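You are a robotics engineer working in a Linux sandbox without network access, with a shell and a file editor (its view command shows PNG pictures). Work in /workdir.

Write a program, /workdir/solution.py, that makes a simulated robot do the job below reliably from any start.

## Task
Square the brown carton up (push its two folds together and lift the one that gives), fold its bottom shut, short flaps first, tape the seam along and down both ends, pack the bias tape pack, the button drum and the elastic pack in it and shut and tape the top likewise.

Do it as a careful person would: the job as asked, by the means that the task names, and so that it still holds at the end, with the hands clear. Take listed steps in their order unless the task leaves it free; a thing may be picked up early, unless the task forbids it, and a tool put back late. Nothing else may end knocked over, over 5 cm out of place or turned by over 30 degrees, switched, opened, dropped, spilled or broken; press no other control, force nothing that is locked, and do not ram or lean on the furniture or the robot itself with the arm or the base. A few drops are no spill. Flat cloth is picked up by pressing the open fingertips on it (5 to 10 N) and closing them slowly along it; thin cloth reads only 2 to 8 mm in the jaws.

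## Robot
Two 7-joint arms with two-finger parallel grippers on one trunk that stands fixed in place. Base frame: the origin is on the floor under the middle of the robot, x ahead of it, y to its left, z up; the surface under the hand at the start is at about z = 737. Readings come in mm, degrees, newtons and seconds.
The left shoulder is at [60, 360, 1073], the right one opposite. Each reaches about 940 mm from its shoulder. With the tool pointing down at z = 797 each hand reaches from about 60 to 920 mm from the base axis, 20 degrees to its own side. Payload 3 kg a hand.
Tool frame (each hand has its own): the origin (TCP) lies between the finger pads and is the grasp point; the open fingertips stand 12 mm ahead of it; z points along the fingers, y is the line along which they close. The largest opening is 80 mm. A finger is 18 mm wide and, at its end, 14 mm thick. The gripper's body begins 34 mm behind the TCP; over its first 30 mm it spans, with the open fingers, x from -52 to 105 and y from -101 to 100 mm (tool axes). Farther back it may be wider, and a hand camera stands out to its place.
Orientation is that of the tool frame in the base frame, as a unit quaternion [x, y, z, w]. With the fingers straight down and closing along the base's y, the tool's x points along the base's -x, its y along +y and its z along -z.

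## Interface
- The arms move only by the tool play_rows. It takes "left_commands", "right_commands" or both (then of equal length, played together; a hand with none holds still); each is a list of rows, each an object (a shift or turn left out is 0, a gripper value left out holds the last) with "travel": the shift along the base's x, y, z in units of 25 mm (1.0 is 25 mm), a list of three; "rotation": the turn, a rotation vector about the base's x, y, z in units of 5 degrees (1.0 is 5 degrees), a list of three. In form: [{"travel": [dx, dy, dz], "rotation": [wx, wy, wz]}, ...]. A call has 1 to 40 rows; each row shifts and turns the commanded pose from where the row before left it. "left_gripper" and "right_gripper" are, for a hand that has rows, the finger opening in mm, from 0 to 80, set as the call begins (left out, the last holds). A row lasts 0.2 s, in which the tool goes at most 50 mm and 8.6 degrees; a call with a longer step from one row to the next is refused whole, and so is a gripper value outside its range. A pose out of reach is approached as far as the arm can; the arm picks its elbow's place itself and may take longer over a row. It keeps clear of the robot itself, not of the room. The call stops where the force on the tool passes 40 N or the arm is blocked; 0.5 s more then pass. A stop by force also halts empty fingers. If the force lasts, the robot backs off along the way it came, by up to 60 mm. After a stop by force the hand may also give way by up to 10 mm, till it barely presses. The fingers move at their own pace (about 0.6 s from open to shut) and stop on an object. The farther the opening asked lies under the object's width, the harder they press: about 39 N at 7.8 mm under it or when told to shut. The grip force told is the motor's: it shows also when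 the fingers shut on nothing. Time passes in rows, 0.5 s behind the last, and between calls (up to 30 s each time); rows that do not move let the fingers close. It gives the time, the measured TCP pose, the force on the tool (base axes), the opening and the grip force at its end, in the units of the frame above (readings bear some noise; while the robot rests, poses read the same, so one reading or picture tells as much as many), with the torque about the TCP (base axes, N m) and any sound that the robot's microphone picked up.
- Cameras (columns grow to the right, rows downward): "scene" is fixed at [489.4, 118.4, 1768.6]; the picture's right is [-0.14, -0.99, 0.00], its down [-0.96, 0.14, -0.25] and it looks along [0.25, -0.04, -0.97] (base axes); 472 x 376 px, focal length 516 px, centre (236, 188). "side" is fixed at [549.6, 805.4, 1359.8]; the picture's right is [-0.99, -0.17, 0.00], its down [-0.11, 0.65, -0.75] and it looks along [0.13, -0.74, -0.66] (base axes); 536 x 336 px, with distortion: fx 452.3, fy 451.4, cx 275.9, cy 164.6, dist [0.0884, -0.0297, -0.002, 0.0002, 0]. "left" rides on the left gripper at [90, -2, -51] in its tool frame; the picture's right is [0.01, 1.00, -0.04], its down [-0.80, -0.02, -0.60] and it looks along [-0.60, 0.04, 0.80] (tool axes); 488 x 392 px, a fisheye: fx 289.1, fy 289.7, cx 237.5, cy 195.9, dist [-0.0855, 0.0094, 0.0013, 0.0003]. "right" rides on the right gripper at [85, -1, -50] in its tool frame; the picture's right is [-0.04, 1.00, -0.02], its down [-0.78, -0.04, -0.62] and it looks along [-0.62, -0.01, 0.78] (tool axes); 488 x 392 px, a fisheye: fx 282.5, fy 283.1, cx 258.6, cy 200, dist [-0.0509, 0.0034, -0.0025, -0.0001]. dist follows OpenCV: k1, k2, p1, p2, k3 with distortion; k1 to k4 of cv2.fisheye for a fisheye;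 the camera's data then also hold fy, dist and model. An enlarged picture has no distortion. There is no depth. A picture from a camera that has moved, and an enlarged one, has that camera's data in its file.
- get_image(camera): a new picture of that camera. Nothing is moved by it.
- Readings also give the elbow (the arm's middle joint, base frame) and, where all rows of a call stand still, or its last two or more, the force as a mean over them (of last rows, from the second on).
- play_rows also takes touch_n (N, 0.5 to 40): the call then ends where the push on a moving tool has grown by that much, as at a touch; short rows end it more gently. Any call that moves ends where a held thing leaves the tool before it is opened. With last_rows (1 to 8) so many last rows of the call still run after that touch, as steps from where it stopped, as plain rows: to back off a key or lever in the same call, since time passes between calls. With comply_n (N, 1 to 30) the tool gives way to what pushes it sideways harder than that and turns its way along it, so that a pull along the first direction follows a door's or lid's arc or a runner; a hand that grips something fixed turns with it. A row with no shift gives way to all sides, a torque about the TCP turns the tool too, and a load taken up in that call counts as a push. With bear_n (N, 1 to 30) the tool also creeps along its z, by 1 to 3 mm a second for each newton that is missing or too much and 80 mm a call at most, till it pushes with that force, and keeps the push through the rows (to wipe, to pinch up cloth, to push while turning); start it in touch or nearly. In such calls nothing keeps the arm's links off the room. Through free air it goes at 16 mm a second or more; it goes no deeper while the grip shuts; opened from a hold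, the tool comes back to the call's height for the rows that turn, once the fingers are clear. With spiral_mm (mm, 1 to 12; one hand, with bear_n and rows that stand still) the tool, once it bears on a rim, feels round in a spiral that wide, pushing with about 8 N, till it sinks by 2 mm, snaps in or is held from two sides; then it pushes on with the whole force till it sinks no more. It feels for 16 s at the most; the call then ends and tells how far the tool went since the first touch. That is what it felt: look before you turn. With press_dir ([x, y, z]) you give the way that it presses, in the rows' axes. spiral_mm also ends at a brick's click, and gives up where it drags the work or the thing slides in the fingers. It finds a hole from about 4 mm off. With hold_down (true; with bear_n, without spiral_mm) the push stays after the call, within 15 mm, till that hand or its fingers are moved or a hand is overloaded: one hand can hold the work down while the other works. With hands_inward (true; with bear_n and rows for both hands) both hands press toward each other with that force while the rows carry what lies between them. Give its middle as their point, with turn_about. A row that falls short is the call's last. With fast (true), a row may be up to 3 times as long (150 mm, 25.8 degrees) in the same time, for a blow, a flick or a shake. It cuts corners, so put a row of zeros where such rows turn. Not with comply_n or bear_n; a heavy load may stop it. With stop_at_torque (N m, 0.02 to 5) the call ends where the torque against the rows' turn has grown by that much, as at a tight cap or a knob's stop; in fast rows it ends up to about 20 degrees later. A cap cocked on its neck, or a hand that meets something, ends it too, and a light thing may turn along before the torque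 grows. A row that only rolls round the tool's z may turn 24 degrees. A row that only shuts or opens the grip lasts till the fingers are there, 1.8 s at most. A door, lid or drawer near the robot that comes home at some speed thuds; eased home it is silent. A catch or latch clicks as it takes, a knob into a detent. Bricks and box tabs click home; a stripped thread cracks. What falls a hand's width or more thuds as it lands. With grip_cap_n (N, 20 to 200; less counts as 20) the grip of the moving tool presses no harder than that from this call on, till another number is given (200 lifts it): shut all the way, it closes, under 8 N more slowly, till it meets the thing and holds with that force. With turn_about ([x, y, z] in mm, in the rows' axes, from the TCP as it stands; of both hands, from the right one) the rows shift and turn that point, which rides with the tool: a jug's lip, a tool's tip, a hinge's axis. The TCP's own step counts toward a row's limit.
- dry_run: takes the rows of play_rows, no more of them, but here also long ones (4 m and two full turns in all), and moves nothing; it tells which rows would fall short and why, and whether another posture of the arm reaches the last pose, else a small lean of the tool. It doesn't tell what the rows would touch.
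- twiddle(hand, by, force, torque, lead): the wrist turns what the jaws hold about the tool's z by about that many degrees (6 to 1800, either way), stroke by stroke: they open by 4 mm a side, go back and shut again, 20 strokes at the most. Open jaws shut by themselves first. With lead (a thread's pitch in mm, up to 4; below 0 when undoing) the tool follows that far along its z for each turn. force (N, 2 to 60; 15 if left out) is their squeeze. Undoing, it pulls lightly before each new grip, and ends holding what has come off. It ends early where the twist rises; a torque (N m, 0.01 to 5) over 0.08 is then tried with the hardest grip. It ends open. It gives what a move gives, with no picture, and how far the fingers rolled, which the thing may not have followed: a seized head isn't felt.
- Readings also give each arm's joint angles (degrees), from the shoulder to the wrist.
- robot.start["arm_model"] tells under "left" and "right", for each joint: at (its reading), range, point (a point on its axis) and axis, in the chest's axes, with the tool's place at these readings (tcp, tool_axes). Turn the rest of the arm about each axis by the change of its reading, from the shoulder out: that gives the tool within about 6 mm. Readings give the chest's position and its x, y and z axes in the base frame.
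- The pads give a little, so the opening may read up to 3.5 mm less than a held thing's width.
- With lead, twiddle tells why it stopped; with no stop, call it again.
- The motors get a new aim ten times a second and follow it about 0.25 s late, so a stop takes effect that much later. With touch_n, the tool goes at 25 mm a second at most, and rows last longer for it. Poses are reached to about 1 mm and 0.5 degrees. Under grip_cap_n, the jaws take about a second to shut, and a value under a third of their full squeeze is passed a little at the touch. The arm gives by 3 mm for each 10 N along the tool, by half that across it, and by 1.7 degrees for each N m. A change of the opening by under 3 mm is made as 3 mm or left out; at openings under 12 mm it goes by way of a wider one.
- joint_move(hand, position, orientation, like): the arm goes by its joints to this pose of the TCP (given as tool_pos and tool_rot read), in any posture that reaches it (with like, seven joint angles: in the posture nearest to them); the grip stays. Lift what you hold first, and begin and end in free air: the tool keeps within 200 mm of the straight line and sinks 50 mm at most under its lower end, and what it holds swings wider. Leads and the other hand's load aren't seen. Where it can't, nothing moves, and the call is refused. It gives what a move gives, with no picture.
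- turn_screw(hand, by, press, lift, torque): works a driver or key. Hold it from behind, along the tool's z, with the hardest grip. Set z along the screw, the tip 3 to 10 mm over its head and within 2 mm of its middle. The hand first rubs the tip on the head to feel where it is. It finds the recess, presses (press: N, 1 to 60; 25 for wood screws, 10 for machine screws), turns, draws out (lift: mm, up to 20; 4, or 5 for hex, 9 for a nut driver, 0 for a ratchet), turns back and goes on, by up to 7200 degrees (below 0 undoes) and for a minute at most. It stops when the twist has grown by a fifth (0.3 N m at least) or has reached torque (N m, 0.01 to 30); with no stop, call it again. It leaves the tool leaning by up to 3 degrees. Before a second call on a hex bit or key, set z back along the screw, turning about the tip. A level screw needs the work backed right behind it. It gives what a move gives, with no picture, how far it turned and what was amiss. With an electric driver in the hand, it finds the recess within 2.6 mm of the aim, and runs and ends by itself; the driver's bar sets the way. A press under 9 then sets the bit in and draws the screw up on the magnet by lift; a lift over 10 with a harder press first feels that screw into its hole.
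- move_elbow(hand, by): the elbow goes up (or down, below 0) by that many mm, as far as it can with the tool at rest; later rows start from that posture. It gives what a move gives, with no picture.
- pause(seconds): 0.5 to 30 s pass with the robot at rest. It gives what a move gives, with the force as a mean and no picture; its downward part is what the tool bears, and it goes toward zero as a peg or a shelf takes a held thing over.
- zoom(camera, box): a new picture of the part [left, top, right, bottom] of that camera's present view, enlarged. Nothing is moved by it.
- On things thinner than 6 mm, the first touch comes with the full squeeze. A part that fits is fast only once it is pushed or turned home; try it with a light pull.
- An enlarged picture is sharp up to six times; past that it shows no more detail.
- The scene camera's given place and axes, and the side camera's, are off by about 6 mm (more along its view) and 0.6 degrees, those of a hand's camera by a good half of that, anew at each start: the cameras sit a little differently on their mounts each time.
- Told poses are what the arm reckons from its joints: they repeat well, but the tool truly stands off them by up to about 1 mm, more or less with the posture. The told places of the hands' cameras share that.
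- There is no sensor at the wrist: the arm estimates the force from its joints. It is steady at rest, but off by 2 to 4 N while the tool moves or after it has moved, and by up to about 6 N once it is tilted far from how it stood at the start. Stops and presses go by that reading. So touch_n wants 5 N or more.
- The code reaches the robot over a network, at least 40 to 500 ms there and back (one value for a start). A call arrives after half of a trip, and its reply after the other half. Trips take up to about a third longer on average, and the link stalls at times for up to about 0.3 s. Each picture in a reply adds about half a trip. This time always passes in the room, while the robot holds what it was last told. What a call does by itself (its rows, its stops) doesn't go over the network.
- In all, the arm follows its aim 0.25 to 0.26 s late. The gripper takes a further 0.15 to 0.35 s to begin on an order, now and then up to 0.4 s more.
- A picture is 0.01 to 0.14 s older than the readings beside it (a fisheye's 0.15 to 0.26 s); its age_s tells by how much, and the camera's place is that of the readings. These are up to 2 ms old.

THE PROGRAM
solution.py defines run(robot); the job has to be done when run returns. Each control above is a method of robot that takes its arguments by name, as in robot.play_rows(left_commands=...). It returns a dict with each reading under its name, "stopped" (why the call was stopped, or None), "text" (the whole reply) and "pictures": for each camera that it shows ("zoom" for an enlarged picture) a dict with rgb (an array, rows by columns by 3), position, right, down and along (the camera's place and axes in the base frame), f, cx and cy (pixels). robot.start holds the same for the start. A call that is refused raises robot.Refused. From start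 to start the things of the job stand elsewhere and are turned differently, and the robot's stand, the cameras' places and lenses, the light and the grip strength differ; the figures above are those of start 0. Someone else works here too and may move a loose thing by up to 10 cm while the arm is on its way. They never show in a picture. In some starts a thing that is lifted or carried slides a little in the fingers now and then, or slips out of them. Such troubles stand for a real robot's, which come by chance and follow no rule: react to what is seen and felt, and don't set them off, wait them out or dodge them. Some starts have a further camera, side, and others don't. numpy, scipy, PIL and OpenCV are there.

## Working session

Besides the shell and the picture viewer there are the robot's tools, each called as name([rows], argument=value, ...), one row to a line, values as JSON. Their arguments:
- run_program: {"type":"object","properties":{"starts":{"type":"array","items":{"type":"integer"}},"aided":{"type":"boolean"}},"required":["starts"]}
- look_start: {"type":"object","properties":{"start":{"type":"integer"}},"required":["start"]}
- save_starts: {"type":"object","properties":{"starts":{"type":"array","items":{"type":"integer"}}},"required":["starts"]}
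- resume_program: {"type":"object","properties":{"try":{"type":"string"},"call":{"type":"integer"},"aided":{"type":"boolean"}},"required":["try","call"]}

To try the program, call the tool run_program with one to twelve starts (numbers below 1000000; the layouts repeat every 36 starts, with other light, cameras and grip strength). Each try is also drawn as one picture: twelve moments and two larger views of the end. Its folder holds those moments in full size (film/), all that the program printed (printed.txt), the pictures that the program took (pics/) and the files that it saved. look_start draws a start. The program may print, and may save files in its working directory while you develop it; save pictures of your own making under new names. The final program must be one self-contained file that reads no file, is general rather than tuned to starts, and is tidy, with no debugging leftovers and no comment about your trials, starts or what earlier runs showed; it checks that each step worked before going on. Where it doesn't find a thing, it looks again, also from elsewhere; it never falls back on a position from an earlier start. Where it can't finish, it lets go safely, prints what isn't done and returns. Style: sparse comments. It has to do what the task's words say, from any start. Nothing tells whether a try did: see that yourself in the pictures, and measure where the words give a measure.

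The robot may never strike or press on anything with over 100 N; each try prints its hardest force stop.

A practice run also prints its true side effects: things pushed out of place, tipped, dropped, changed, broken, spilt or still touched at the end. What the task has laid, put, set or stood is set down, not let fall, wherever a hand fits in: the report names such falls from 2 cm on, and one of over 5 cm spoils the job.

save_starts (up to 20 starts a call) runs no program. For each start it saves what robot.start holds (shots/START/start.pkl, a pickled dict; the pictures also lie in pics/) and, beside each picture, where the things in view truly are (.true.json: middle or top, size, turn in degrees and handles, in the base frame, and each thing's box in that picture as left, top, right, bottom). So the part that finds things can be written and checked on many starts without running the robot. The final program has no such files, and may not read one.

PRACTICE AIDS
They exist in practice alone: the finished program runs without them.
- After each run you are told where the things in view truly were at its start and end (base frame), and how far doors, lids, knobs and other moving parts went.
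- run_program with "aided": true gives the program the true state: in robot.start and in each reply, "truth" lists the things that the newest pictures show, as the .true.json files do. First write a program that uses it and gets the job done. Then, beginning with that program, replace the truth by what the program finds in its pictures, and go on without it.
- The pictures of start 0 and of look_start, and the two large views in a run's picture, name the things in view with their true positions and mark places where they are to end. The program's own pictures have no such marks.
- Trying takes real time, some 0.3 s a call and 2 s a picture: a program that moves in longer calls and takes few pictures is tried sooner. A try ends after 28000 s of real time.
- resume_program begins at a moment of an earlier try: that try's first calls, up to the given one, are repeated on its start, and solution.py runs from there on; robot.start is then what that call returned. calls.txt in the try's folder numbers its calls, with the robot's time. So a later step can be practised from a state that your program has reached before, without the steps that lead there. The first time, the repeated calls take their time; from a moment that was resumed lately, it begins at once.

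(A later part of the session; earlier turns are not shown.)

```bash
cd /workdir && for n in 20 21 22 23 24 25; do echo "#### e$n"; cat exp/e$n.py; done
```

```text
#### e20
def run(robot):
    b=Bot(robot); c=V(563.6,110.8,910); v=rot(Z,100)@X; u=np.cross(v,Z)
    def B(a,bb,w): return c+u*a+v*bb+Z*w
    RB=zx(-v*sn(35)-Z*cs(35),-u)
    def back(a,r=45,off=0):
        d=Z*cs(a)-v*sn(a); n=v*cs(a)+Z*sn(a); return touch_at(B(-35,77,4)+d*r+n*(2+off),n,RB),RB
    b.mv('left',*back(25,45,50),g=0); b.mv('left',[back(30),back(50),back(70),back(90),back(90,45,-10)],step=8); b.st('back'); print(b.q('left'))
    b.mv('right',g=80,still=4); b.st('open'); b.pic('left')
    d=unit(u-v); RH=zx(-Z*cs(30)-d*sn(30),d)
    def near(a,r=55,off=0):
        d=Z*cs(a)+v*sn(a); n=-v*cs(a)+Z*sn(a); return tip_at(B(17,-77,4)+d*r+n*(2+off),n,RH,80,-v),RH
    b.mv('right',*near(0,60,15))
    for a in ((0,58),(20,56),(40,54),(60,52),(80,50),(90,48,-9)):
        b.mv('right',*near(*a),step=8); b.st(a)
    b.pic('right'); b.pic('left')
    b.by('left',v*40+Z*40,step=15); b.st('left off'); b.pic('right')
    R=down(12); P=V(816,498,737+33)+rot(Z,12)@V(-42,-18,0)
    b.mv('left',[(B(0,220,60),RB),(P+Z*120,R)],g=50); b.mv('left',P,step=20); b.mv('left',g=0,still=5); print(b.w('left'))
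    b.mv('left',P+Z*150,step=25); b.mv('left',V(600,420,1100),down(10),step=25); print(b.q('left'))
    b.pic('side'); b.st('ready'); print(b.q('left'),b.q('right'))
    cc,uu=boxc(b); c[:2]=cc[:2]; u=unit(uu*V(1,1,0)); v=np.cross(Z,u); print(c,u*100)
    A=np.array([u,v,Z])
    def st(t):
        print(t,'roller',A@(b.pos('left')+b.R('left')@ROLLER-c),'F',A@b.F('left'),'M%.2f'%(b.M('left')@v),'FR',A@b.F('right'),b.w('left'),'box',A@(V(*b.T['brown carton']['centre'])-c))
    def g(a,w,phi,vv=0): return gunpose(B(a,vv,w),phi,v)
    b.mv('left',[g(-160,26,60,120),g(-150,-14,85),g(-140,-50,85)],step=20,still=2); st('near'); print(b.q('left')); b.pic('side')
    for p in ((-120,-50,85),(-120,-20,85),(-120,3,85),(-119,12,85),(-114,18,90),(-100,18,95),(-95,14,100),(-70,13,100),(-50,13,100)):
        b.mv('left',*g(*p),step=6,still=2); st(p)
    print(b.q('left'),b.q('right')); b.pic('side'); b.pic('scene')
    b.by('right',Z*25,step=15); b.st('off')
    RS=zx(-Z*cs(35)+v*sn(35),-v); P=touch_at(B(30,-56,6),Z,RS)
    b.mv('right',P+Z*18,RS); b.mv('right',P-Z*9,step=5); b.st('side'); b.pic('side'); b.pic('right')
    for p in ((-10,13,100),(40,13,95),(80,13,90),(108,14,80),(108,14,60),(110,15,40),(118,12,40),(121,4,40),(120,-10,40),(120,-30,40),(120,-50,40)):
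        b.mv('left',*g(*p),step=8,turn=5,still=2); st(p)
    b.st(''); b.pic('side'); b.pic('right'); b.pic('scene'); print(b.q('left'),b.q('right'))
    for p in ((124,-55,50),(130,-62,60),(135,-70,70),(138,-80,80),(145,-90,85),(170,-80,85),(220,0,85)):
        b.mv('left',*g(*p),step=8,turn=5,still=2); st(p)
    b.pic('scene'); b.pic('side'); print(b.q('left'),b.q('right'))
#### e21
def run(robot):
    b=Bot(robot); c=V(568.5,103.5,910); u=unit(V(98,20.1,0)); v=np.cross(Z,u)
    def B(a,bb,w): return c+u*a+v*bb+Z*w
    A=np.array([u,v,Z])
    def st(t):
        print(t,'roller',A@(b.pos('left')+b.R('left')@ROLLER-c),'F',A@b.F('left'),'M%.2f'%(b.M('left')@v),'FR',A@b.F('right'),b.w('left'))
    def g(a,w,phi,vv=0): return gunpose(B(a,vv,w),phi,v)
    for p in ((108,14,60),(110,15,40),(120,17,40),(131,14,38),(133,0,38),(130,-8,38),(122,-10,38),(122,-30,38),(122,-50,38)):
        b.mv('left',*g(*p),step=8,turn=5,still=2); st(p)
    b.st(''); b.pic('side'); b.pic('left'); b.pic('scene'); print(b.q('left'),b.q('right'))
    for p in ((124,-55,50),(130,-62,60),(135,-70,70),(138,-80,80),(145,-90,85),(170,-80,85),(220,0,85)):
        b.mv('left',*g(*p),step=8,turn=5,still=2); st(p); hzoom(b,'left',B(114,0,-50),70)
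    b.by('right',Z*30); b.mv('left',[g(160,60,60,150),(V(700,450,1000),down(10))])
    b.mv('right',B(100,0,120),zx(-Z,u)); b.mv('right',B(140,0,30),zx(-Z,u)); b.pic('right'); hzoom(b,'right',B(114,0,-30),90)
    b.mv('right',B(100,-200,120),zx(-Z,u)); b.mv('right',B(-100,-100,120),zx(-Z,-v));  b.mv('right',B(-150,0,50),zx(-Z,-u)); b.pic('right'); hzoom(b,'right',B(-114,0,-30),90)
#### e22
def run(robot):
    b=Bot(robot); c=V(568.5,103.5,910); u=unit(V(98,20.1,0)); v=np.cross(Z,u)
    def B(a,bb,w): return c+u*a+v*bb+Z*w
    A=np.array([u,v,Z])
    def st(t):
        print(t,'roller',A@(b.pos('left')+b.R('left')@ROLLER-c),'F',A@b.F('left'),'M%.2f'%(b.M('left')@v),'FR',A@b.F('right'),b.w('left'))
    def g(a,w,phi,vv=0): return gunpose(B(a,vv,w),phi,v)
    for p in ((145,-58,45),(165,-58,55),(185,-58,65),(200,-58,72),(215,-58,80),(230,-58,85)):
        b.mv('left',*g(*p),step=8,turn=5,still=2); st(p)
    b.by('right',Z*30,still=2); b.sync()
    R=down(12); P=V(816,498,737+33)+rot(Z,12)@V(-42,-18,0)
    b.mv('left',[g(180,60,85,100),g(20,70,80,170),(V(620,430,1060),down(10)),(P+Z*150,R)]); b.mv('left',P+Z*10,step=20); b.mv('left',P-Z*1,step=4); b.st('down'); b.mv('left',g=50,still=4); b.mv('left',P+Z*150); b.pic('left'); print(b.T['red tape gun'])
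    b.pic('side'); cc,uu=boxc(b); c[:2]=cc[:2]; u=unit(uu*V(1,1,0)); v=np.cross(Z,u); print(c,u*100)
    def two(h,gap,roll,pitch,du=0):
        out=[]
        for s in (1,-1):
            x=-Z*cs(roll)-u*sn(roll); R=rot(u,s*pitch)@zx(-s*v,x)
            out.append((touch_at(B(du,s*(79+gap),h-173),s*v,R,50),R))
        return out
    def go2(*ps,**k): return b.go(left=[p[0] for p in ps],right=[p[1] for p in ps],**k)
    for h,p in zip(HANDS,two(230,100,0,40)):
        print(p[1][:,2]); jmv(b,h,*p,q7=-130)
    go2(two(113,20,0,40),step=25,lg=50,rg=50); b.pic('scene'); b.st('near'); print(b.q('left'),b.q('right'))
    go2(two(113,-6,0,40),step=6); b.st('press')
    go2(two(150,-6,0,30),two(195,-6,10,0),two(195,-6,90,0),step=20); b.pic('scene'); b.st('90'); print(b.q('left'),b.q('right')); zat(b,'scene',c+Z*130,130)
    go2(two(175,-6,170,0),two(120,-6,180,30),two(75,-6,180,40),step=20); b.pic('scene'); b.st('180'); print(b.q('left'),b.q('right'))
    go2(two(65,-6,180,40),step=4); b.st('down')
    go2(two(65,25,180,40),step=8); b.st('rel')
    go2(two(230,100,180,40)); b.pic('scene'); b.pic('left'); b.pic('right'); b.st('away')
    for t in b.T.values():
        if 'wall' in t['name']: print({k:v for k,v in t.items() if k in('name','centre','now')})
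#### e23
def run(robot):
    b=Bot(robot); c=V(568.5,102.5,910); u=unit(V(98,20.1,0)); v=np.cross(Z,u)
    def B(a,bb,w): return c+u*a+v*bb+Z*w
    def two(h,gap,roll,pitch,du=0):
        out=[]
        for s in (1,-1):
            x=-Z*cs(roll)-u*sn(roll); R=rot(u,s*pitch)@zx(-s*v,x)
            out.append((touch_at(B(du,s*(79+gap),h-173),s*v,R,50),R))
        return out
    def go2(*ps,**k): return b.go(left=[p[0] for p in ps],right=[p[1] for p in ps],**k)
    go2(two(110,20,0,40)); go2(two(110,-6,0,40),step=6); b.st('press')
    go2(two(150,-6,0,30),two(195,-6,10,0),two(195,-6,90,0),two(175,-6,170,0),two(120,-6,180,20),two(95,-6,180,25),step=20); b.pic('scene'); b.st('180'); print(b.T['brown carton'])
    h=95-(b.T['brown carton']['centre'][2]-789); print(h)
    go2(two(h-1,-6,180,25),step=4); b.st('down')
    go2(two(h,25,180,25),step=8); b.st('rel')
    go2(two(230,100,180,30)); b.pic('scene'); b.st('away')
    cc,uu=boxc(b); c=V(*cc[:2],836.5); u=-unit(uu*V(1,1,0)); v=np.cross(Z,u); print(c,u*100)
    jmv(b,'right',B(45,-77,160),zx(-Z,u),q7=-140)
    b.mv('right',B(45,-77,115),g=40); b.mv('right',B(45,-77,66),step=15); b.mv('right',g=0,still=4); b.st('grip'); print(b.w('right'))
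    jmv(b,'left',V(547,380,1000),zx(-Y,-Z),q7=-130)
    c0=c; c1=V(470,110,836.5); path=[]; u0=u; da=-90-np.degrees(np.arctan2(u[1],u[0]))
    for t in np.linspace(0,1,8)[1:]:
        c=c0+(c1-c0)*t; u=rot(Z,da*t)@u0; v=np.cross(Z,u); path.append((B(45,-77,66),zx(-Z,u)))
    b.mv('right',path,turn=6); b.pic('side'); b.pic('left'); b.st('yawed')
    def edge(a,at=-93,r=60):
        d=Z*cs(a)-v*sn(a); return B(at,77,4)+d*r,zx(u,-d)
    b.mv('left',*edge(0,-150),g=40); b.mv('left',*edge(0),step=15); b.mv('left',g=0,still=4); b.st('grip'); print(b.w('left'))
    for a in (-20,-40,-60,-75,-60,-50,-40):
        b.mv('left',*edge(a),turn=6,still=2); b.st(a); print(b.M('left')@u)
    b.mv('right',g=40,still=4); b.mv('right',B(45,-77,160)); b.st('up'); b.pic('left'); b.pic('right')
    def RP(t,yaw=180): return rot(Z,yaw-180)@zx(-Z*cs(t)+X*sn(t),X)
    for name,P,yaw,t,off,vv,zz in (('button drum',V(674,-138,783),180,20,0,35,38),('bias tape pack',V(712,-230,781),139,4,20,-10,40)):
        R=RP(t,yaw); P=P-rot(Z,yaw-180)@X*off
        b.mv('right',P+Z*150,R,g=76); b.pic('right'); print(b.T[name]); b.mv('right',P-Z*2,step=25); b.mv('right',g=0,still=6,grip_cap_n=20); print(b.w('right'))
        b.mv('right',[(P+Z*200,R),(B(0,vv,130),RP(t))]); b.mv('right',B(0,vv,-10),step=15); b.st('in'); b.pic('right')
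        for z in np.linspace(70,zz,6):
            b.mv('right',B(0,vv,z-99.5),step=6); b.st('z%d'%z)
            if b.F('right')[2]>5: break
        b.pic('side'); b.pic('right'); print(b.T[name])
        b.mv('right',g=b.w('right')+14,still=4); b.mv('right',B(0,vv,130),step=20); b.pic('right'); print(b.T[name]); b.st('out')
#### e24
def run(robot):
    b=Bot(robot); c=V(568.5,102.5,910); u=unit(V(98,20.1,0)); v=np.cross(Z,u); c=c-u*36
    def B(a,bb,w): return c+u*a+v*bb+Z*w
    def two(h,gap,roll,pitch,du=0):
        out=[]
        for s in (1,-1):
            x=-Z*cs(roll)-u*sn(roll); R=rot(u,s*pitch)@zx(-s*v,x)
            out.append((touch_at(B(du,s*(79+gap),h-173),s*v,R,50),R))
        return out
    def go2(*ps,**k): return b.go(left=[p[0] for p in ps],right=[p[1] for p in ps],**k)
    go2(two(110,20,0,40)); go2(two(110,-6,0,40),step=6); b.st('press')
    for p in ((140,-6,0,40),(170,-6,0,40),(170,-6,0,20),(195,-6,0,0),(195,-6,90,0),(195,-6,180,0),(150,-6,180,0),(150,-6,180,20)):
        go2(two(*p),step=20); b.st(p)
    h=150-(b.T['brown carton']['centre'][2]-789); print(h)
    go2(two(h+10,-6,180,20),step=20); b.st('10')
    go2(two(h-1,-6,180,20),step=4,touch_n=8); b.st('down')
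    go2(two(h,25,180,20),step=8); b.st('rel')
    go2(two(230,100,180,20)); b.pic('scene'); b.st('away')
    cc,uu=boxc(b); c=V(*cc[:2],836.5); u=-unit(uu*V(1,1,0)); v=np.cross(Z,u); print(c,u*100)
    jmv(b,'right',B(45,-77,160),zx(-Z,u),q7=-140)
    b.mv('right',B(45,-77,115),g=40); b.mv('right',B(45,-77,66),step=15); b.mv('right',g=0,still=4); b.st('grip'); print(b.w('right'))
    RB=zx(-Z*cs(10)-v*sn(10),v)
    def out(a,r=62,off=0):
        d=Z*cs(a)+v*sn(a); n=-v*cs(a)+Z*sn(a); return touch_at(B(20,77,4)+d*r+n*(2+off),n,RB),RB
    jmv(b,'left',B(20,90,160),RB,q7=-70)
    b.mv('left',[out(0,110,10),out(0,62,10)],g=60); b.st('in'); b.pic('scene')
    for a in (20,45,70,90,110,130):
        b.mv('left',*out(a,58),step=8); b.st(a)
    b.pic('right'); b.pic('side')
    b.mv('left',[out(110),out(90),out(70),out(60,100)],step=12); b.st('rel'); b.pause(5); b.st('5s')
    jmv(b,'left',V(547,380,1000),zx(-Y,Z),q7=40)
    c0=c; c1=V(470,110,836.5); path=[]; u0=u; da=-90-np.degrees(np.arctan2(u[1],u[0]))
    for t in np.linspace(0,1,8)[1:]:
        c=c0+(c1-c0)*t; u=rot(Z,da*t)@u0; v=np.cross(Z,u); path.append((B(45,-77,66),zx(-Z,u)))
    b.mv('right',path,turn=6); b.pic('side'); b.pic('left'); b.st('yawed')
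    b.mv('right',g=40,still=4); b.mv('right',B(45,-77,160)); b.st('up'); b.pic('right')
    for t in b.T.values():
        if 'wall' in t['name']: print({k:v for k,v in t.items() if k in('name','centre','now')})
#### e25
def run(robot):
    b=Bot(robot); c=V(471,109,836.5); u=-Y; v=X
    def B(a,bb,w): return c+u*a+v*bb+Z*w
    def RP(t,yaw=180): return rot(Z,yaw-180)@zx(-Z*cs(t)+X*sn(t),X)
    for name,P,yaw,t,off,vv,zz in (('bias tape pack',V(712,-230,781),139,0,-20,-12,42),('button drum',V(674,-138,783),180,7,0,30,42),('elastic pack',V(764,-150,779),181,0,-15,-12,68)):
        R=RP(t,yaw); P=P-rot(Z,yaw-180)@X*off
        b.mv('right',P+Z*200,R,g=76); b.pic('right'); b.mv('right',P-Z*1,step=25); b.mv('right',g=0,still=6,grip_cap_n=20); print(b.w('right'))
        b.mv('right',[(P+Z*200,R),(B(0,vv,130),RP(t))]); b.mv('right',B(0,vv,-20),step=15,still=2); b.st('in')
        for z in np.arange(72,zz-1,-5):
            b.mv('right',B(0,vv,z-99.5),step=6,still=2); b.st('z%d'%z)
            if b.F('right')[2]>5: break
        b.pic('left'); b.pic('right'); print(b.T[name])
        b.mv('right',g=b.w('right')+14,still=4); b.mv('right',B(0,vv,130),step=20); b.pic('right'); print(b.T[name]); b.st('out')
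```

```bash
cd /workdir && cat kin.py rect.py t1.py; ls runs | tail -5; ls shots/0 shots/0/pics; cat shots/0/pics/*scene*.true.json | head -c 5000
```

```text
import numpy as np,pickle
from scipy.spatial.transform import Rotation as Rot
np.set_printoptions(precision=1,suppress=True,linewidth=200)
X,Y,Z=np.eye(3)
def V(*a): return np.array(a,float)
def unit(v): v=np.asarray(v,float); return v/np.linalg.norm(v)
import math
def rot(axis,deg):
    x,y,z=axis; n=math.sqrt(x*x+y*y+z*z); x/=n;y/=n;z/=n; c=math.cos(math.radians(deg)); s=math.sin(math.radians(deg)); t=1-c
    return np.array([[t*x*x+c,t*x*y-s*z,t*x*z+s*y],[t*x*y+s*z,t*y*y+c,t*y*z-s*x],[t*x*z-s*y,t*y*z+s*x,t*z*z+c]])
DOWN=np.diag([-1.,1,-1])
def down(yaw): return rot(Z,yaw)@DOWN
def rv(R): return np.degrees(Rot.from_matrix(R).as_rotvec())
def frame(z,y):
    z=unit(z); y=unit(np.asarray(y,float)-z*np.dot(y,z)); return np.column_stack([np.cross(y,z),y,z])
def zx(z,x):
    z=unit(z); x=unit(np.asarray(x,float)-z*np.dot(x,z)); return np.column_stack([x,np.cross(z,x),z])
AM=pickle.load(open('/workdir/shots/0/start.pkl','rb'))['arm_model']
C=V(0,0,1073)
for _m in (AM['left'],AM['right']): _m['A']=np.array([unit(a) for a in _m['axis']]); _m['P']=np.array(_m['point'],float)
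def fk(h,q):
    m=AM[h]; R=np.eye(3); t=C.copy(); ax=[];pt=[]
    for i in range(7):
        a=m['A'][i]; p=m['P'][i]; ax.append(R@a); pt.append(R@p+t)
        Q=rot(a,q[i]-m['at'][i]); t=t+R@(p-Q@p); R=R@Q
    return R@V(*m['tcp'])+t,R@np.array(m['tool_axes']).T,np.array(ax),np.array(pt)
def ik(h,P,R,q,it=30):
    q=np.array(q,float); lo,hi=np.array(AM[h]['range']).T
    for _ in range(it):
        p,r,ax,pt=fk(h,q); e=np.r_[(P-p)/300,np.radians(rv(R@r.T))]
        J=np.vstack([np.cross(ax,p-pt).T/300,ax.T]); Ji=J.T@np.linalg.inv(J@J.T+1e-4*np.eye(6))
        g=np.radians(np.maximum(0,lo+20-q)-np.maximum(0,q-hi+20))*.2
        d=np.degrees(Ji@e+(np.eye(7)-Ji@J)@g); d*=min(1,15/max(abs(d).max(),1e-9)); q=np.clip(q+d,lo,hi)
        if np.linalg.norm(e)<1e-3 and abs(d).max()<.2: break
    p,r,_,_=fk(h,q)
    return q,np.linalg.norm(P-p)+5*np.linalg.norm(rv(R@r.T))
def track(h,poses,q=None,show=True):
    q=np.array(AM[h]['at']) if q is None else q; lo,hi=np.array(AM[h]['range']).T; out=[]
    for P,R in poses:
        p,r,_,_=fk(h,q); w=rv(R@r.T); n=int(max(np.linalg.norm(P-p)/40,np.linalg.norm(w)/10))+1; worst=0
        for k in range(1,n+1):
            q,e=ik(h,p+(P-p)*k/n,Rot.from_rotvec(np.radians(w)*k/n).as_matrix()@r,q,8); worst=max(worst,e)
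        m=np.minimum(q-lo,hi-q); out.append((worst,m.min()))
        if show: print(h,P,'q',q.round(),'err %.0f margin %.0f j%d'%(worst,m.min(),m.argmin()+1),'wrist',fk(h,q)[3][4].round(),'elb',fk(h,q)[3][3].round())
    return q,out
def cs(d): return np.cos(np.radians(d))
def sn(d): return np.sin(np.radians(d))
def spheres(h,q):
    P,R,ax,pt=fk(h,q); S=[]
    def cap(a,b,r,n=4):
        for t in np.linspace(0,1,n): S.append(np.r_[a+(b-a)*t,r])
    cap(pt[0]-ax[1]*75,pt[0]+ax[1]*75,70,3); cap(pt[0],pt[0]-Z*330,70)
    cap(pt[0],pt[0]+(pt[2]-pt[0])*.8,62,5); cap(pt[3]-ax[3]*60,pt[3]+ax[3]*60,65,3)
    d=ax[4]*np.sign(ax[4]@(pt[4]-pt[3])); cap(pt[4]-d*320,pt[4]-d*200,62,3)
    for s in (-1,1): cap(pt[4]-d*180+s*ax[5]*40,pt[4]+s*ax[5]*80,48,4)
    cap(pt[4],P-R[:,2]*207,52,2); cap(P-R[:,2]*225,P-R[:,2]*140,48,3)
    for z in (-57,-90): cap(P+R@V(0,-82,z),P+R@V(0,82,z),24,6)
    S.append(np.r_[P+R@V(90,0,-68),25]); S.append(np.r_[P+R@V(-40,0,-65),22]); cap(P,P-R[:,2]*25,18,2)
    return np.array(S)
def gap(A,B): return (np.linalg.norm(A[:,None,:3]-B[None,:,:3],axis=2)-A[:,None,3]-B[None,:,3]).min()
def gunsph(P,R): 
    g=lambda x,y,r:np.r_[P+R@V(-(x+42),y+18,4),r]
    return np.array([g(x,-18,16) for x in range(-140,-20,25)]+[g(38+28*cs(a),8+28*sn(a),31) for a in range(0,360,45)]+[g(120,-40,29)])
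def ikp(h,P,R,q7=0,q3=0):
    q=V(10,20,q3,110,0,60,q7); lo,hi=np.array(AM[h]['range']).T
    for _ in range(80):
        p,r,ax,pt=fk(h,q); e=np.r_[(P-p)/300,np.radians(rv(R@r.T))]
        J=np.vstack([np.cross(ax,p-pt).T/300,ax.T]); Ji=J.T@np.linalg.inv(J@J.T+1e-4*np.eye(6))
        g=np.zeros(7); g[2]-=np.radians(q[2]-q3)*.5
        d=np.degrees(Ji@e+(np.eye(7)-Ji@J)@g); d*=min(1,15/max(abs(d).max(),1e-9)); q=np.clip(q+d,lo,hi)
        if abs(d).max()<.05: break
    p,r,_,_=fk(h,q)
    return q,np.linalg.norm(P-p)+5*np.linalg.norm(rv(R@r.T)),np.minimum(q-lo,hi-q).min()
import json,numpy as np,cv2
def load(p):
    c=json.load(open(p.replace('.png','.json'))); c={k:(np.array(v) if isinstance(v,list) else v) for k,v in c.items()}
    c['rgb']=cv2.imread(p)[:,:,::-1].copy(); return c
def proj(c,P):
    d=P-c['position']; x,y,z=d@c['right'],d@c['down'],d@c['along']
    if c.get('model')=='fisheye':
        r=np.hypot(x,y)+1e-9; t=np.arctan2(r,z); k=c['dist']; td=t*(1+k[0]*t**2+k[1]*t**4+k[2]*t**6+k[3]*t**8)
        return np.stack([c['cx']+c['f']*td*x/r,c['cy']+c['fy']*td*y/r],-1)
    return np.stack([c['cx']+c['f']*x/z,c['cy']+c['f']*y/z],-1)
def rect(c,O,U,Vv,ur,vr,s=3,g=10,lab=20):
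    u=np.arange(ur[0],ur[1],1/s); v=np.arange(vr[1],vr[0],-1/s)
    uu,vv=np.meshgrid(u,v); P=np.array(O)+uu[...,None]*np.array(U)+vv[...,None]*np.array(Vv)
    m=proj(c,P).astype(np.float32); im=cv2.remap(c['rgb'],m[...,0],m[...,1],cv2.INTER_CUBIC)[:,:,::-1].copy()
    ov=im.copy()
    if g:
      for a in range(int(np.ceil(ur[0]/g))*g,int(ur[1]),g):
        x=int((a-ur[0])*s); cv2.line(ov,(x,0),(x,im.shape[0]),(255,255,0),1)
      for a in range(int(np.ceil(vr[0]/g))*g,int(vr[1]),g):
        y=int((vr[1]-a)*s); cv2.line(ov,(0,y),(im.shape[1],y),(255,255,0),1)
      im=cv2.addWeighted(im,.7,ov,.3,0)
    for a in range(int(np.ceil(ur[0]/lab))*lab,int(ur[1]),lab): cv2.putText(im,str(a),(int((a-ur[0])*s)-8,12),0,.4,(0,0,255),1)
    for a in range(int(np.ceil(vr[0]/lab))*lab,int(vr[1]),lab): cv2.putText(im,str(a),(0,int((vr[1]-a)*s)+4),0,.4,(0,0,255),1)
    return im
def hcat(ims):
    h=max(i.shape[0] for i in ims); return np.hstack([np.pad(i,((0,h-i.shape[0]),(0,4),(0,0))) for i in ims])
def vcat(ims):
    h=max(i.shape[1] for i in ims); return np.vstack([np.pad(i,((0,4),(0,h-i.shape[1]),(0,0))) for i in ims])
import json,glob,pickle,numpy as np
def truth(s):
    T={}
    for f in glob.glob(f'shots/{s}/pics/*.true.json'):
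        for t in json.load(open(f))['things']: T[t['name']]=t
    return T
if __name__=='__main__':
  names=set()
  for s in range(36):
    T=truth(s); names|=set(T)
    d=pickle.load(open(f'shots/{s}/start.pkl','rb'))
    i=T['brown carton inside']
    g=lambda n:(tuple(int(x) for x in T[n]['centre'][:2])+(int(T[n]['yaw']),)) if n in T else None
    a=np.radians(i['yaw']); ux=np.array([np.cos(a),np.sin(a)]); uy=np.array([-ux[1],ux[0]])
    c=np.array(i['top'][:2])+44.5*uy+75*ux
    print(s,'flatc',c.round(),i['yaw'],'z',i['top'][2]-79,'gun',g('red tape gun'),'board',g('order board'),'leaf',g('carton leaflet'),'wb',g('wicker basket'),'db',g('dark willow basket'),list(d['pictures'])[3:],d['chest position'])
  print(names)
029_start0
030_start0
031_start0
032_start0
033_start0
shots/0:
pics
start.pkl

shots/0/pics:
000_left.json
000_left.png
000_left.true.json
000_right.json
000_right.png
000_right.true.json
000_scene.json
000_scene.png
000_scene.true.json
000_side.json
000_side.png
000_side.true.json
{"time_s": 0.0, "things": [{"name": "brown carton", "centre": [676.0, 270.0, 739.0], "size": [220.0, 101.0, 4.0], "yaw": -92.0, "tilt": 0, "foot_top_z": [737.0, 741.0]}, {"name": "bias tape pack", "centre": [707.0, -217.0, 765.0], "size": [75.0, 48.0, 32.0], "yaw": -46.0, "tilt": 0, "foot_top_z": [749.0, 781.0], "box": [361, 163, 405, 208]}, {"name": "brown carton inside", "top": [631.0, 272.0, 816.0], "size": [208.0, 138.0], "yaw": -92.0}, {"name": "button drum", "centre": [677.0, -121.0, 766.0], "size": [48.0, 48.0, 34.0], "yaw": -99.0, "tilt": 0, "foot_top_z": [749.0, 783.0], "box": [327, 193, 353, 219]}, {"name": "elastic pack", "centre": [766.0, -140.0, 764.0], "size": [64.0, 43.0, 30.0], "yaw": 176.0, "tilt": 0, "foot_top_z": [749.0, 779.0], "box": [327, 146, 354, 181]},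 {"name": "brown carton left bottom flap", "centre": [592.0, 309.0, 745.0], "handles": [[562.0, 286.0, 746.0]], "moves": "turns", "axis": [-0.04, -1.0, 0.03], "pivot": [631.0, 307.0, 745.0], "now": 0.0, "shut_open": [90.0, 0.0], "box": [93, 258, 169, 301]}, {"name": "brown carton front bottom flap", "centre": [587.0, 274.0, 739.0], "handles": [[559.0, 311.0, 739.0]], "moves": "turns", "axis": [0.04, 1.0, 0.0], "pivot": [625.0, 272.0, 739.0], "now": 0.0, "shut_open": [90.0, 0.0], "box": [166, 260, 202, 299]}, {"name": "brown carton left wall", "centre": [677.0, 305.0, 745.0], "moves": "turns", "axis": [-1.0, 0.04, 0.0], "pivot": [674.0, 230.0, 746.0], "now": 2.0, "shut_open": [90.0, 0.0], "box": [90, 211, 167, 266]}, {"name": "brown carton back bottom flap", "centre": [581.0, 124.0, 748.0], "handles": [[549.0, 90.0, 748.0]], "moves": "turns", "axis": [-0.04, -1.0, 0.0], "pivot": [619.0, 122.0, 748.0], "now": 0.0, "shut_open": [90.0, 0.0], "box": [169, 249, 281, 298]}, {"name": "brown carton right bottom flap", "centre": [583.0, 89.0, 741.0], "handles": [[554.0, 114.0, 741.0]], "moves": "turns", "axis": [0.04, 1.0, -0.03], "pivot": [621.0, 87.0, 741.0], "now": -0.0, "shut_open": [90.0, 0.0]}, {"name": "brown carton back wall", "centre": [669.0, 120.0, 748.0], "moves": "turns", "axis": [-1.0, 0.04, 0.0], "pivot": [665.0, 10.0, 746.0], "now": 178.0, "shut_open": [90.0, 0.0], "box": [163, 198, 279, 260]}, {"name": "brown carton left top flap", "centre": [762.0, 301.0, 745.0], "handles": [[792.0, 300.0, 745.0]], "moves": "turns", "axis": [0.04, 1.0, -0.03], "pivot": [724.0, 303.0, 745.0], "now": 0.0, "shut_open": [90.0, 0.0], "box": [91, 175, 163, 219]}, {"name": "brown carton front top flap", "centre": [765.0, 266.0, 739.0], "handles": [[794.0, 265.0, 739.0]], "moves": "turns",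 "axis": [-0.04, -1.0, 0.0], "pivot": [726.0, 268.0, 739.0], "now": 0.0, "shut_open": [90.0, 0.0], "box": [91, 175, 165, 209]}, {"name": "order board", "centre": [725.0, -175.0, 743.0], "size": [188.0, 224.0, 12.0], "yaw": -99.0, "tilt": 0, "foot_top_z": [737.0, 749.0], "box": [311, 131, 408, 237]}, {"name": "brown carton right wall", "centre": [668.0, 85.0, 741.0], "moves": "turns", "axis": [-1.0, 0.04, 0.0], "pivot": [671.0, 160.0, 741.0], "now": 2.0, "shut_open": [90.0, 0.0]}, {"name": "small yellow t-shirt", "centre": [645.0, -415.0, 790.0], "corners": [[770.0, -393.0, 767.0], [710.0, -327.0, 760.0], [534.0, -464.0, 762.0], [575.0, -504.0, 763.0]], "top_z": 869.0, "own_corners": [[634.0, -493.0, 760.0], [640.0, -421.0, 760.0], [752.0, -387.0, 760.0], [559.0, -453.0, 760.0]], "lies_open": 0.2, "neck": [685.0, -337.0, 764.0], "box": [442, 144, 472, 219]}]}
```

View /workdir/start0/pics/000_scene.png

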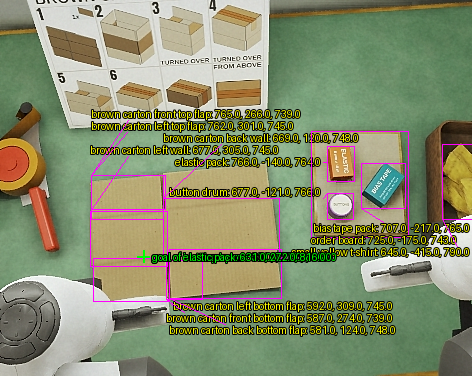

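```bash
cd /workdir && python3 t1.py; for n in 6 7; do echo "#### e$n"; cat exp/e$n.py; done
```

```text
0 flatc [673. 195.] -92.0 z 737.0 gun None board (725, -175, -99) leaf None wb None db None ['side'] [-0.0, -0.1, 1073.0]
1 flatc [602.  68.] -97.0 z 746.0 gun (578, 400, 20) board (614, -286, -92) leaf None wb None db None ['side'] [-0.0, -0.2, 1072.9]
2 flatc [599. 210.] -178.0 z 730.0 gun None board (679, -182, -90) leaf None wb None db (730, -427, 0) ['side'] [0.0, 0.2, 1072.8]
3 flatc [683. 210.] -105.0 z 742.0 gun None board (714, -169, -86) leaf None wb None db None ['side'] [0.1, -0.0, 1073.0]
4 flatc [574. 153.] -94.0 z 735.0 gun (703, 429, 3) board (527, -178, 177) leaf None wb None db None ['side'] [0.2, -0.0, 1073.0]
5 flatc [685. 149.] -74.0 z 740.0 gun (767, 497, 25) board (777, -176, -89) leaf None wb None db None ['side'] [-0.1, 0.0, 1073.0]
6 flatc [641. 131.] -95.0 z 748.0 gun None board (650, -166, -100) leaf None wb None db (679, -433, -11) ['side'] [-0.1, 0.1, 1073.1]
7 flatc [696. 169.] -105.0 z 736.0 gun None board (747, -138, -112) leaf None wb None db (784, -388, -2) ['side'] [-0.1, -0.2, 1073.0]
8 flatc [524. 271.] -173.0 z 735.0 gun (593, 606, -13) board (609, -53, -71) leaf None wb None db None ['side'] [-0.1, -0.1, 1072.9]
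9 flatc [637. 103.] -82.0 z 744.0 gun (606, 396, 11) board (635, -209, -167) leaf (918, 193, -89) wb None db None ['side'] [-0.1, 0.1, 1072.8]
10 flatc [586.  39.] -102.0 z 739.0 gun (738, 436, -22) board (566, -271, -91) leaf None wb None db None ['side'] [0.1, 0.1, 1073.2]
11 flatc [677. 223.] -94.0 z 744.0 gun None board (832, -79, 95) leaf None wb None db (735, -338, 0) ['side'] [0.0, 0.2, 1073.1]
12 flatc [647.  35.] -114.0 z 731.0 gun (772, 321, 8) board None leaf None wb None db None ['side'] [-0.1, -0.1, 1073.0]
13 flatc [586. 148.] -147.0 z 744.0 gun None board (748, -200, 17) leaf None wb None db None ['side'] [0.2, -0.0, 1073.0]
14 flatc [504. 116.] -135.0 z 741.0 gun (619, 475, 0) board (636, -179, 83) leaf (914, 172, -97) wb None db (612, -430, -2) ['side'] [-0.0, 0.1, 1073.0]
15 flatc [559. 274.] -96.0 z 746.0 gun None board (663, -59, -170) leaf None wb None db None ['side'] [0.1, 0.0, 1072.9]
16 flatc [623. 244.] -128.0 z 733.0 gun None board (678, -106, 82) leaf None wb None db None ['side'] [-0.1, 0.0, 1073.3]
17 flatc [529. 243.] 151.0 z 744.0 gun None board (536, -91, 168) leaf None wb None db None ['side'] [0.1, 0.0, 1073.3]
18 flatc [533. 124.] -166.0 z 744.0 gun (697, 437, -7) board (611, -231, -95) leaf None wb None db None ['side'] [-0.1, -0.1, 1073.2]
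19 flatc [627. 165.] -118.0 z 741.0 gun (686, 508, 2) board (667, -172, -85) leaf None wb None db None ['side'] [-0.1, 0.1, 1073.0]
20 flatc [655. 283.] -91.0 z 742.0 gun None board None leaf None wb None db None ['side'] [-0.1, -0.2, 1073.1]
21 flatc [672. 184.] -84.0 z 746.0 gun None board (642, -113, 103) leaf None wb None db None ['side'] [-0.1, 0.1, 1072.9]
22 flatc [678. 160.] -86.0 z 742.0 gun (651, 482, 8) board (735, -190, 89) leaf None wb None db None ['side'] [0.1, 0.1, 1072.9]
23 flatc [687.  61.] -91.0 z 740.0 gun (769, 409, -6) board (755, -229, -100) leaf None wb None db None ['side'] [-0.0, -0.1, 1073.1]
24 flatc [601. 263.] -118.0 z 742.0 gun None board (727, -110, 74) leaf None wb None db (728, -366, -2) ['side'] [0.1, 0.1, 1072.9]
25 flatc [536. -14.] -176.0 z 731.0 gun (655, 319, 0) board (563, -326, -105) leaf None wb None db (563, -575, -13) ['side'] [-0.2, -0.1, 1073.0]
26 flatc [632. 210.] 148.0 z 739.0 gun None board (778, -189, -91) leaf None wb None db None ['side'] [-0.0, -0.1, 1073.2]
27 flatc [658. 193.] -168.0 z 730.0 gun None board (723, -213, -93) leaf None wb None db (694, -464, -7) ['side'] [-0.1, 0.0, 1073.0]
28 flatc [588. 237.] -179.0 z 733.0 gun None board (673, -158, -152) leaf None wb None db None ['side'] [-0.3, -0.2, 1073.0]
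29 flatc [558. 208.] -135.0 z 741.0 gun None board (678, -104, -107) leaf None wb None db None ['side'] [0.0, 0.1, 1072.9]
30 flatc [679. 126.] -103.0 z 745.0 gun (803, 425, -3) board (678, -231, -85) leaf None wb None db None ['side'] [0.3, 0.1, 1073.0]
31 flatc [666. 195.] -158.0 z 749.0 gun None board (718, -119, -135) leaf None wb None db (846, -424, 1) ['side'] [0.1, -0.1, 1073.2]
32 flatc [705. 195.] -70.0 z 740.0 gun (684, 489, 10) board (684, -179, 84) leaf None wb None db None ['side'] [-0.0, 0.0, 1072.9]
33 flatc [653.  38.] -99.0 z 748.0 gun None board (640, -252, -101) leaf None wb None db None ['side'] [0.0, 0.0, 1072.9]
34 flatc [648. 157.] -105.0 z 748.0 gun None board (673, -150, 91) leaf None wb None db None ['side'] [-0.1, -0.1, 1072.9]
35 flatc [523. 150.] -130.0 z 747.0 gun (650, 494, 16) board (629, -143, -161) leaf None wb None db None ['side'] [-0.1, -0.1, 1073.0]
{'brown carton front bottom flap', 'brown carton right wall', 'brown carton', 'order board', 'dark willow basket', 'brown carton right top flap', 'bias tape pack', 'brown carton right bottom flap', 'brown carton back wall', 'brown carton back top flap', 'brown carton left top flap', 'red tape gun', 'carton leaflet', 'small yellow t-shirt', 'elastic pack', 'brown carton left bottom flap', 'button drum', 'brown carton back bottom flap', 'brown carton front top flap', 'brown carton left wall', 'brown carton inside'}
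#### e6
def run(robot):
    b=Bot(robot); t0=time.time()
    def st(t):
        print(t,'roller',b.pos('left')+b.R('left')@ROLLER,'F',b.F('left'),'M',b.M('left')*10,'w',b.w('left'),'q',b.q('left').round())
    b.mv('right',V(670,30,790),down(90),g=0); b.mv('right',V(670,30,757),step=8)
    b.mv('left',*gunpose(V(570,180,850),60),step=25,turn=6,still=2); st('a')
    b.mv('left',*gunpose(V(570,180,772),60),step=15,still=2); st('b')
    for z in (766,763,760,757):
        b.mv('left',*gunpose(V(570,180,z),60),still=2); st(z)
    for x in (580,600,620):
        b.mv('left',*gunpose(V(x,180,757),60),step=8,still=2); st(x)
    zat(b,'scene',V(600,180,750),90)
    for x,z in ((630,762),(650,775),(680,780),(670,780)):
        b.mv('left',*gunpose(V(x,180,z),60),step=8,still=2); st((x,z))
    zat(b,'scene',V(620,180,750),90); zat(b,'side',V(620,180,750),90)
    for x,z in ((690,765),(690,757),(710,757)):
        b.mv('left',*gunpose(V(x,180,z),60),step=8,still=2); st((x,z))
    zat(b,'scene',V(640,180,750),90); zat(b,'side',V(640,180,750),90)
    b.mv('left',*gunpose(V(740,180,765),60),step=8,still=2); st('up')
    for phi in (80,100,115,125,135,140,145):
        b.mv('left',[gunpose(V(740+max(0,phi-120)*.3,180,765+max(0,phi-120)*.5),p) for p in (phi-5,phi)],step=25,still=2); st(phi)
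    b.mv('left',*gunpose(V(760,180,820),145),step=8,still=2); st('up')
    b.mv('left',*gunpose(V(700,300,900),90),step=20,still=2); st('away')
    zat(b,'scene',V(660,180,750),120); zat(b,'side',V(660,180,750),120)
#### e7
def run(robot):
    b=Bot(robot); t0=time.time()
    def st(t):
        print(t,'roller',b.pos('left')+b.R('left')@ROLLER,'F',b.F('left'),'M',b.M('left')*10)
    b.mv('right',V(670,130,790),down(90),g=0); b.mv('right',V(670,130,757),step=8)
    y=304
    b.mv('left',*gunpose(V(690,y,850),40),step=25,turn=6,still=2); st('a')
    b.mv('left',*gunpose(V(690,y,758),40),step=10,still=2); st('b')
    for x in (710,740,770):
        b.mv('left',*gunpose(V(x,y,756),40),step=8,still=2); st(x)
    zat(b,'scene',V(700,y,750),120)
    b.mv('left',*gunpose(V(780,y,790),40),step=8,still=2); st('up')
    zat(b,'scene',V(700,y,750),120)
    b.mv('left',*gunpose(V(700,450,900),60),step=20,still=2); st('away')
    zat(b,'scene',V(700,y,750),160); print(list(b.T))
```

```bash
cd /workdir && for n in 1 2 3 4; do echo "#### e$n"; cat exp/e$n.py; done; for r in runs/00[1-6]* runs/01[012]*; do echo "## $r"; ls $r | tr '\n' ' '; echo; done
```

```text
#### e1
def run(robot):
    b=Bot(robot)
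    a=np.radians(-92.3); ux=V(np.cos(a),np.sin(a),0); uy=np.cross(Z,ux)
    c=V(676,270,737)
    R=down(-2.3)
    # look at hands
    b.go(left=(V(520,250,900),down(0)),right=(V(500,-100,950),down(90)),lg=0,rg=80)
    zat(b,'side',b.pos('left')+V(0,0,50),130)
    b.mv('right',V(500,20,920),rot(X,50)@down(90)); b.pic('right')
    b.mv('left',V(520,300,900),down(90),g=80); b.pic('right')
    b.mv('left',g=0,still=3); b.pic('right')
    b.mv('right',V(560,-50,900),R,g=0)
    b.go(left=(c-ux*135+Z*60,R),right=(c+ux*285+Z*60,R))
    b.st('above')
    print(b.by('left',[0,0,-60],step=4,touch_n=6)); b.st('touch'); print(b.last['text'])
    b.by('left',[0,0,0],still=2); b.st('zero')
    b.by('left',[0,0,-2],still=2); b.st('-2')
    b.by('left',[0,0,0],still=2); b.st('zero')
    b.by('left',[0,0,0],still=2); b.st('zero')
    b.by('left',[0,0,2],still=2); b.st('+2')
    b.by('left',[0,0,2],still=2); b.st('+2')
    b.by('left',[0,0,5],still=2); b.st('+5'); b.sync()
    b.go(left=(c-ux*135+Z*13.5,R),right=(c+ux*285+Z*14,R)); b.st('low')
    b.mv('left',c-ux*125+Z*13.5); b.st('low')
    print(b.by('right',-ux*25,step=2,touch_n=10)); b.st('push')
    zat(b,'side',c+ux*75,250)
    p0=b.pos('right')
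    for th in (4,7,10,15,20,30,45):
        t=np.radians(th); t0=np.radians(2)
        b.mv('right',p0+ux*150*(np.cos(t)-np.cos(t0))+Z*150*(np.sin(t)-np.sin(t0)),step=4); b.st('th%d'%th)
    zat(b,'side',c+ux*75,250)
    b.pic('right'); b.pic('left')
#### e2
def run(robot):
    b=Bot(robot); t0=time.time()
    a=np.radians(-92.3); ux=V(np.cos(a),np.sin(a),0); uy=np.cross(Z,ux)
    c=V(676,270,737)
    P=V(520,330,900)
    b.go(left=(P,down(0)),right=(V(500,-100,950),down(90)),lg=0,rg=80)
    b.mv('right',*campose('right',P+V(0,-450,40),P+V(0,0,40),Z)); hzoom(b,'right',P+Z*50,130); hzoom(b,'right',P+Z*15,45)
    b.mv('left',P,down(90),g=80); hzoom(b,'right',P+Z*50,130)
    b.mv('left',g=0,still=3); hzoom(b,'right',P+Z*15,45)
    # gun
    g=V(816,498,766)
    b.go(right=(V(560,-50,900),down(87.7)),left=(V(700,450,1000),down(0)),lg=80,rg=0)
    b.mv('left',*campose('left',V(700,480,1060),V(790,490,737),X)); hzoom(b,'left',g,170)
    zat(b,'scene',V(930,500,766),60)
    RL=rot(X,-20)@down(-92.3); RR=down(87.7)
    b.mv('left',V(650,400,900),RL,g=0)
    b.go(left=(c-ux*125+Z*60,RL),right=(c+ux*285+Z*60,RR))
    b.st('above')
    print('real',time.time()-t0)
    # shift the carton to clear the gun
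    b.mv('left',c+Z*40,down(-92.3)); b.mv('left',c+Z*20,step=5); b.st('press'); b.by('left',-uy*130,step=15); b.by('left',Z*60)
    b.pic('scene');b.st('dragged'); c=V(*b.T['brown carton']['centre'][:2],737)
    b.go(left=(c-ux*125+Z*60,RL),right=(c+ux*278+Z*60,RR))
    b.go(left=(c-ux*125+Z*16,RL),right=(c+ux*278+Z*14,RR)); b.st('low')
    for d in (270,262,254,246,238,230):
        b.mv('right',c+ux*d+Z*(14+(270-d)*0.1),step=3); b.st('push%d'%d)
        if b.T['brown carton right wall']['now']>6: break
    for th in (20,30,45,60,75):
        t=np.radians(th)
        b.mv('right',c+ux*(119+150*np.cos(t))+Z*(8+150*np.sin(t)),step=8); b.st('th%d'%th)
    zat(b,'side',c+ux*75,250)
    for th in (65,55,45,35,25):
        t=np.radians(th)
        b.mv('right',c+ux*(119+150*np.cos(t))+Z*(8+150*np.sin(t)),step=8); b.st('th%d'%th)
    b.by('right',ux*40); b.st('rel'); print('real',time.time()-t0); b.pause(20); b.st('20s'); print('real',time.time()-t0)
    zat(b,'side',c+ux*75,250)
#### e3
def run(robot):
    b=Bot(robot); t0=time.time()
    a=np.radians(-92.3); ux=V(np.cos(a),np.sin(a),0); uy=np.cross(Z,ux)
    c=V(676,270,737)
    RL=down(-92.3); RR=down(87.7)
    b.go(left=(c-ux*70+Z*100,RL),right=(c+ux*220+Z*100,RR),lg=0,rg=0)
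    b.go(left=(c-ux*70+Z*30,RL),right=(c+ux*220+Z*30,RR))
    b.go(left=(c-ux*70+Z*18,RL),right=(c+ux*220+Z*21,RR),step=5); b.st('press')
    ux=-Y; uy=X; c=V(520,170,737); RL=down(-90); RR=down(90)
    b.go(left=(c-ux*70+Z*18,RL),right=(c+ux*220+Z*21,RR),step=20); b.st('drag')
    b.go(left=(c-ux*70+Z*50,RL),right=(c+ux*220+Z*50,RR))
    b.pic('side')
    b.go(left=(c-ux*128+Z*50,RL),right=(c+ux*280+Z*50,RR),lg=40,rg=40)
    b.go(left=(c-ux*128+Z*13,RL),right=(c+ux*280+Z*14,RR),step=10); b.st('low')
    for d in (0,4,8,12,16,20,24):
        b.go(left=(c-ux*(122-d)+Z*13,RL),right=(c+ux*(272-d)+Z*(14+d*.3),RR),step=3); b.st('push%d'%d)
        if b.T['brown carton left wall']['now']>6: break
    b.mv('left',c-ux*122+Z*13)
    for th in (10,20,30,45):
        t=np.radians(th)
        b.mv('right',c+ux*(119+150*np.cos(t))+Z*(8+150*np.sin(t)),step=8); b.st('th%d'%th)
    b.mv('left',c-ux*128+Z*16,rot(X,-25)@RL)
    for th in (60,75):
        t=np.radians(th)
        b.mv('right',c+ux*(119+150*np.cos(t))+Z*(8+150*np.sin(t)),step=8); b.st('th%d'%th)
    b.pic('side'); b.st('75')
    for th in (65,55,45,35,25):
        t=np.radians(th)
        b.mv('right',c+ux*(119+150*np.cos(t))+Z*(8+150*np.sin(t)),step=8); b.st('th%d'%th)
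    b.by('right',ux*40); b.st('rel'); b.pause(10); b.st('10s'); print('real',time.time()-t0)
#### e4
def run(robot):
    b=Bot(robot); t0=time.time()
    ux=-Y; uy=X; c=V(520,170,737); RL=down(-90); RR=down(90)
    b.cmd={'left':(c-ux*110+Z*13,RL),'right':(c+ux*260+Z*17.6,RR)}
    b.st('0')
    for z in (4,8,12,20,30,40):
        b.mv('right',c+ux*(258-z*z/300)+Z*(17.6+z),step=3); b.st('z%d'%z)
    b.mv('left',c-ux*118+Z*13)
    arc=lambda th:c+ux*(119+150*np.cos(np.radians(th)))+Z*(10+150*np.sin(np.radians(th)))
    for th in (20,30,45):
        b.mv('right',arc(th),step=8); b.st('th%d'%th)
    b.mv('left',c-ux*125+Z*15,rot(X,-25)@RL)
    for th in (60,75):
        b.mv('right',arc(th),step=8); b.st('th%d'%th)
    b.pic('side'); b.st('75')
    for th in (65,55,45,35,25):
        b.mv('right',arc(th),step=8); b.st('th%d'%th)
    b.by('right',ux*40); b.st('rel'); b.pause(10); b.st('10s'); print('real',time.time()-t0); b.pic('side')
## runs/002_start0
calls.txt film film.png pics printed.txt solution.py 
## runs/004_start0
calls.txt film film.png pics printed.txt solution.py 
## runs/005_start0
calls.txt film film.png log.txt pics printed.txt solution.py 
## runs/006_start0
calls.txt film film.png log.txt pics printed.txt solution.py 
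## runs/010_start0
calls.txt film film.png log.txt pics printed.txt solution.py 
## runs/011_start0
calls.txt film film.png log.txt pics printed.txt solution.py 
## runs/012_start0
calls.txt film film.png log.txt pics printed.txt solution.py 
```

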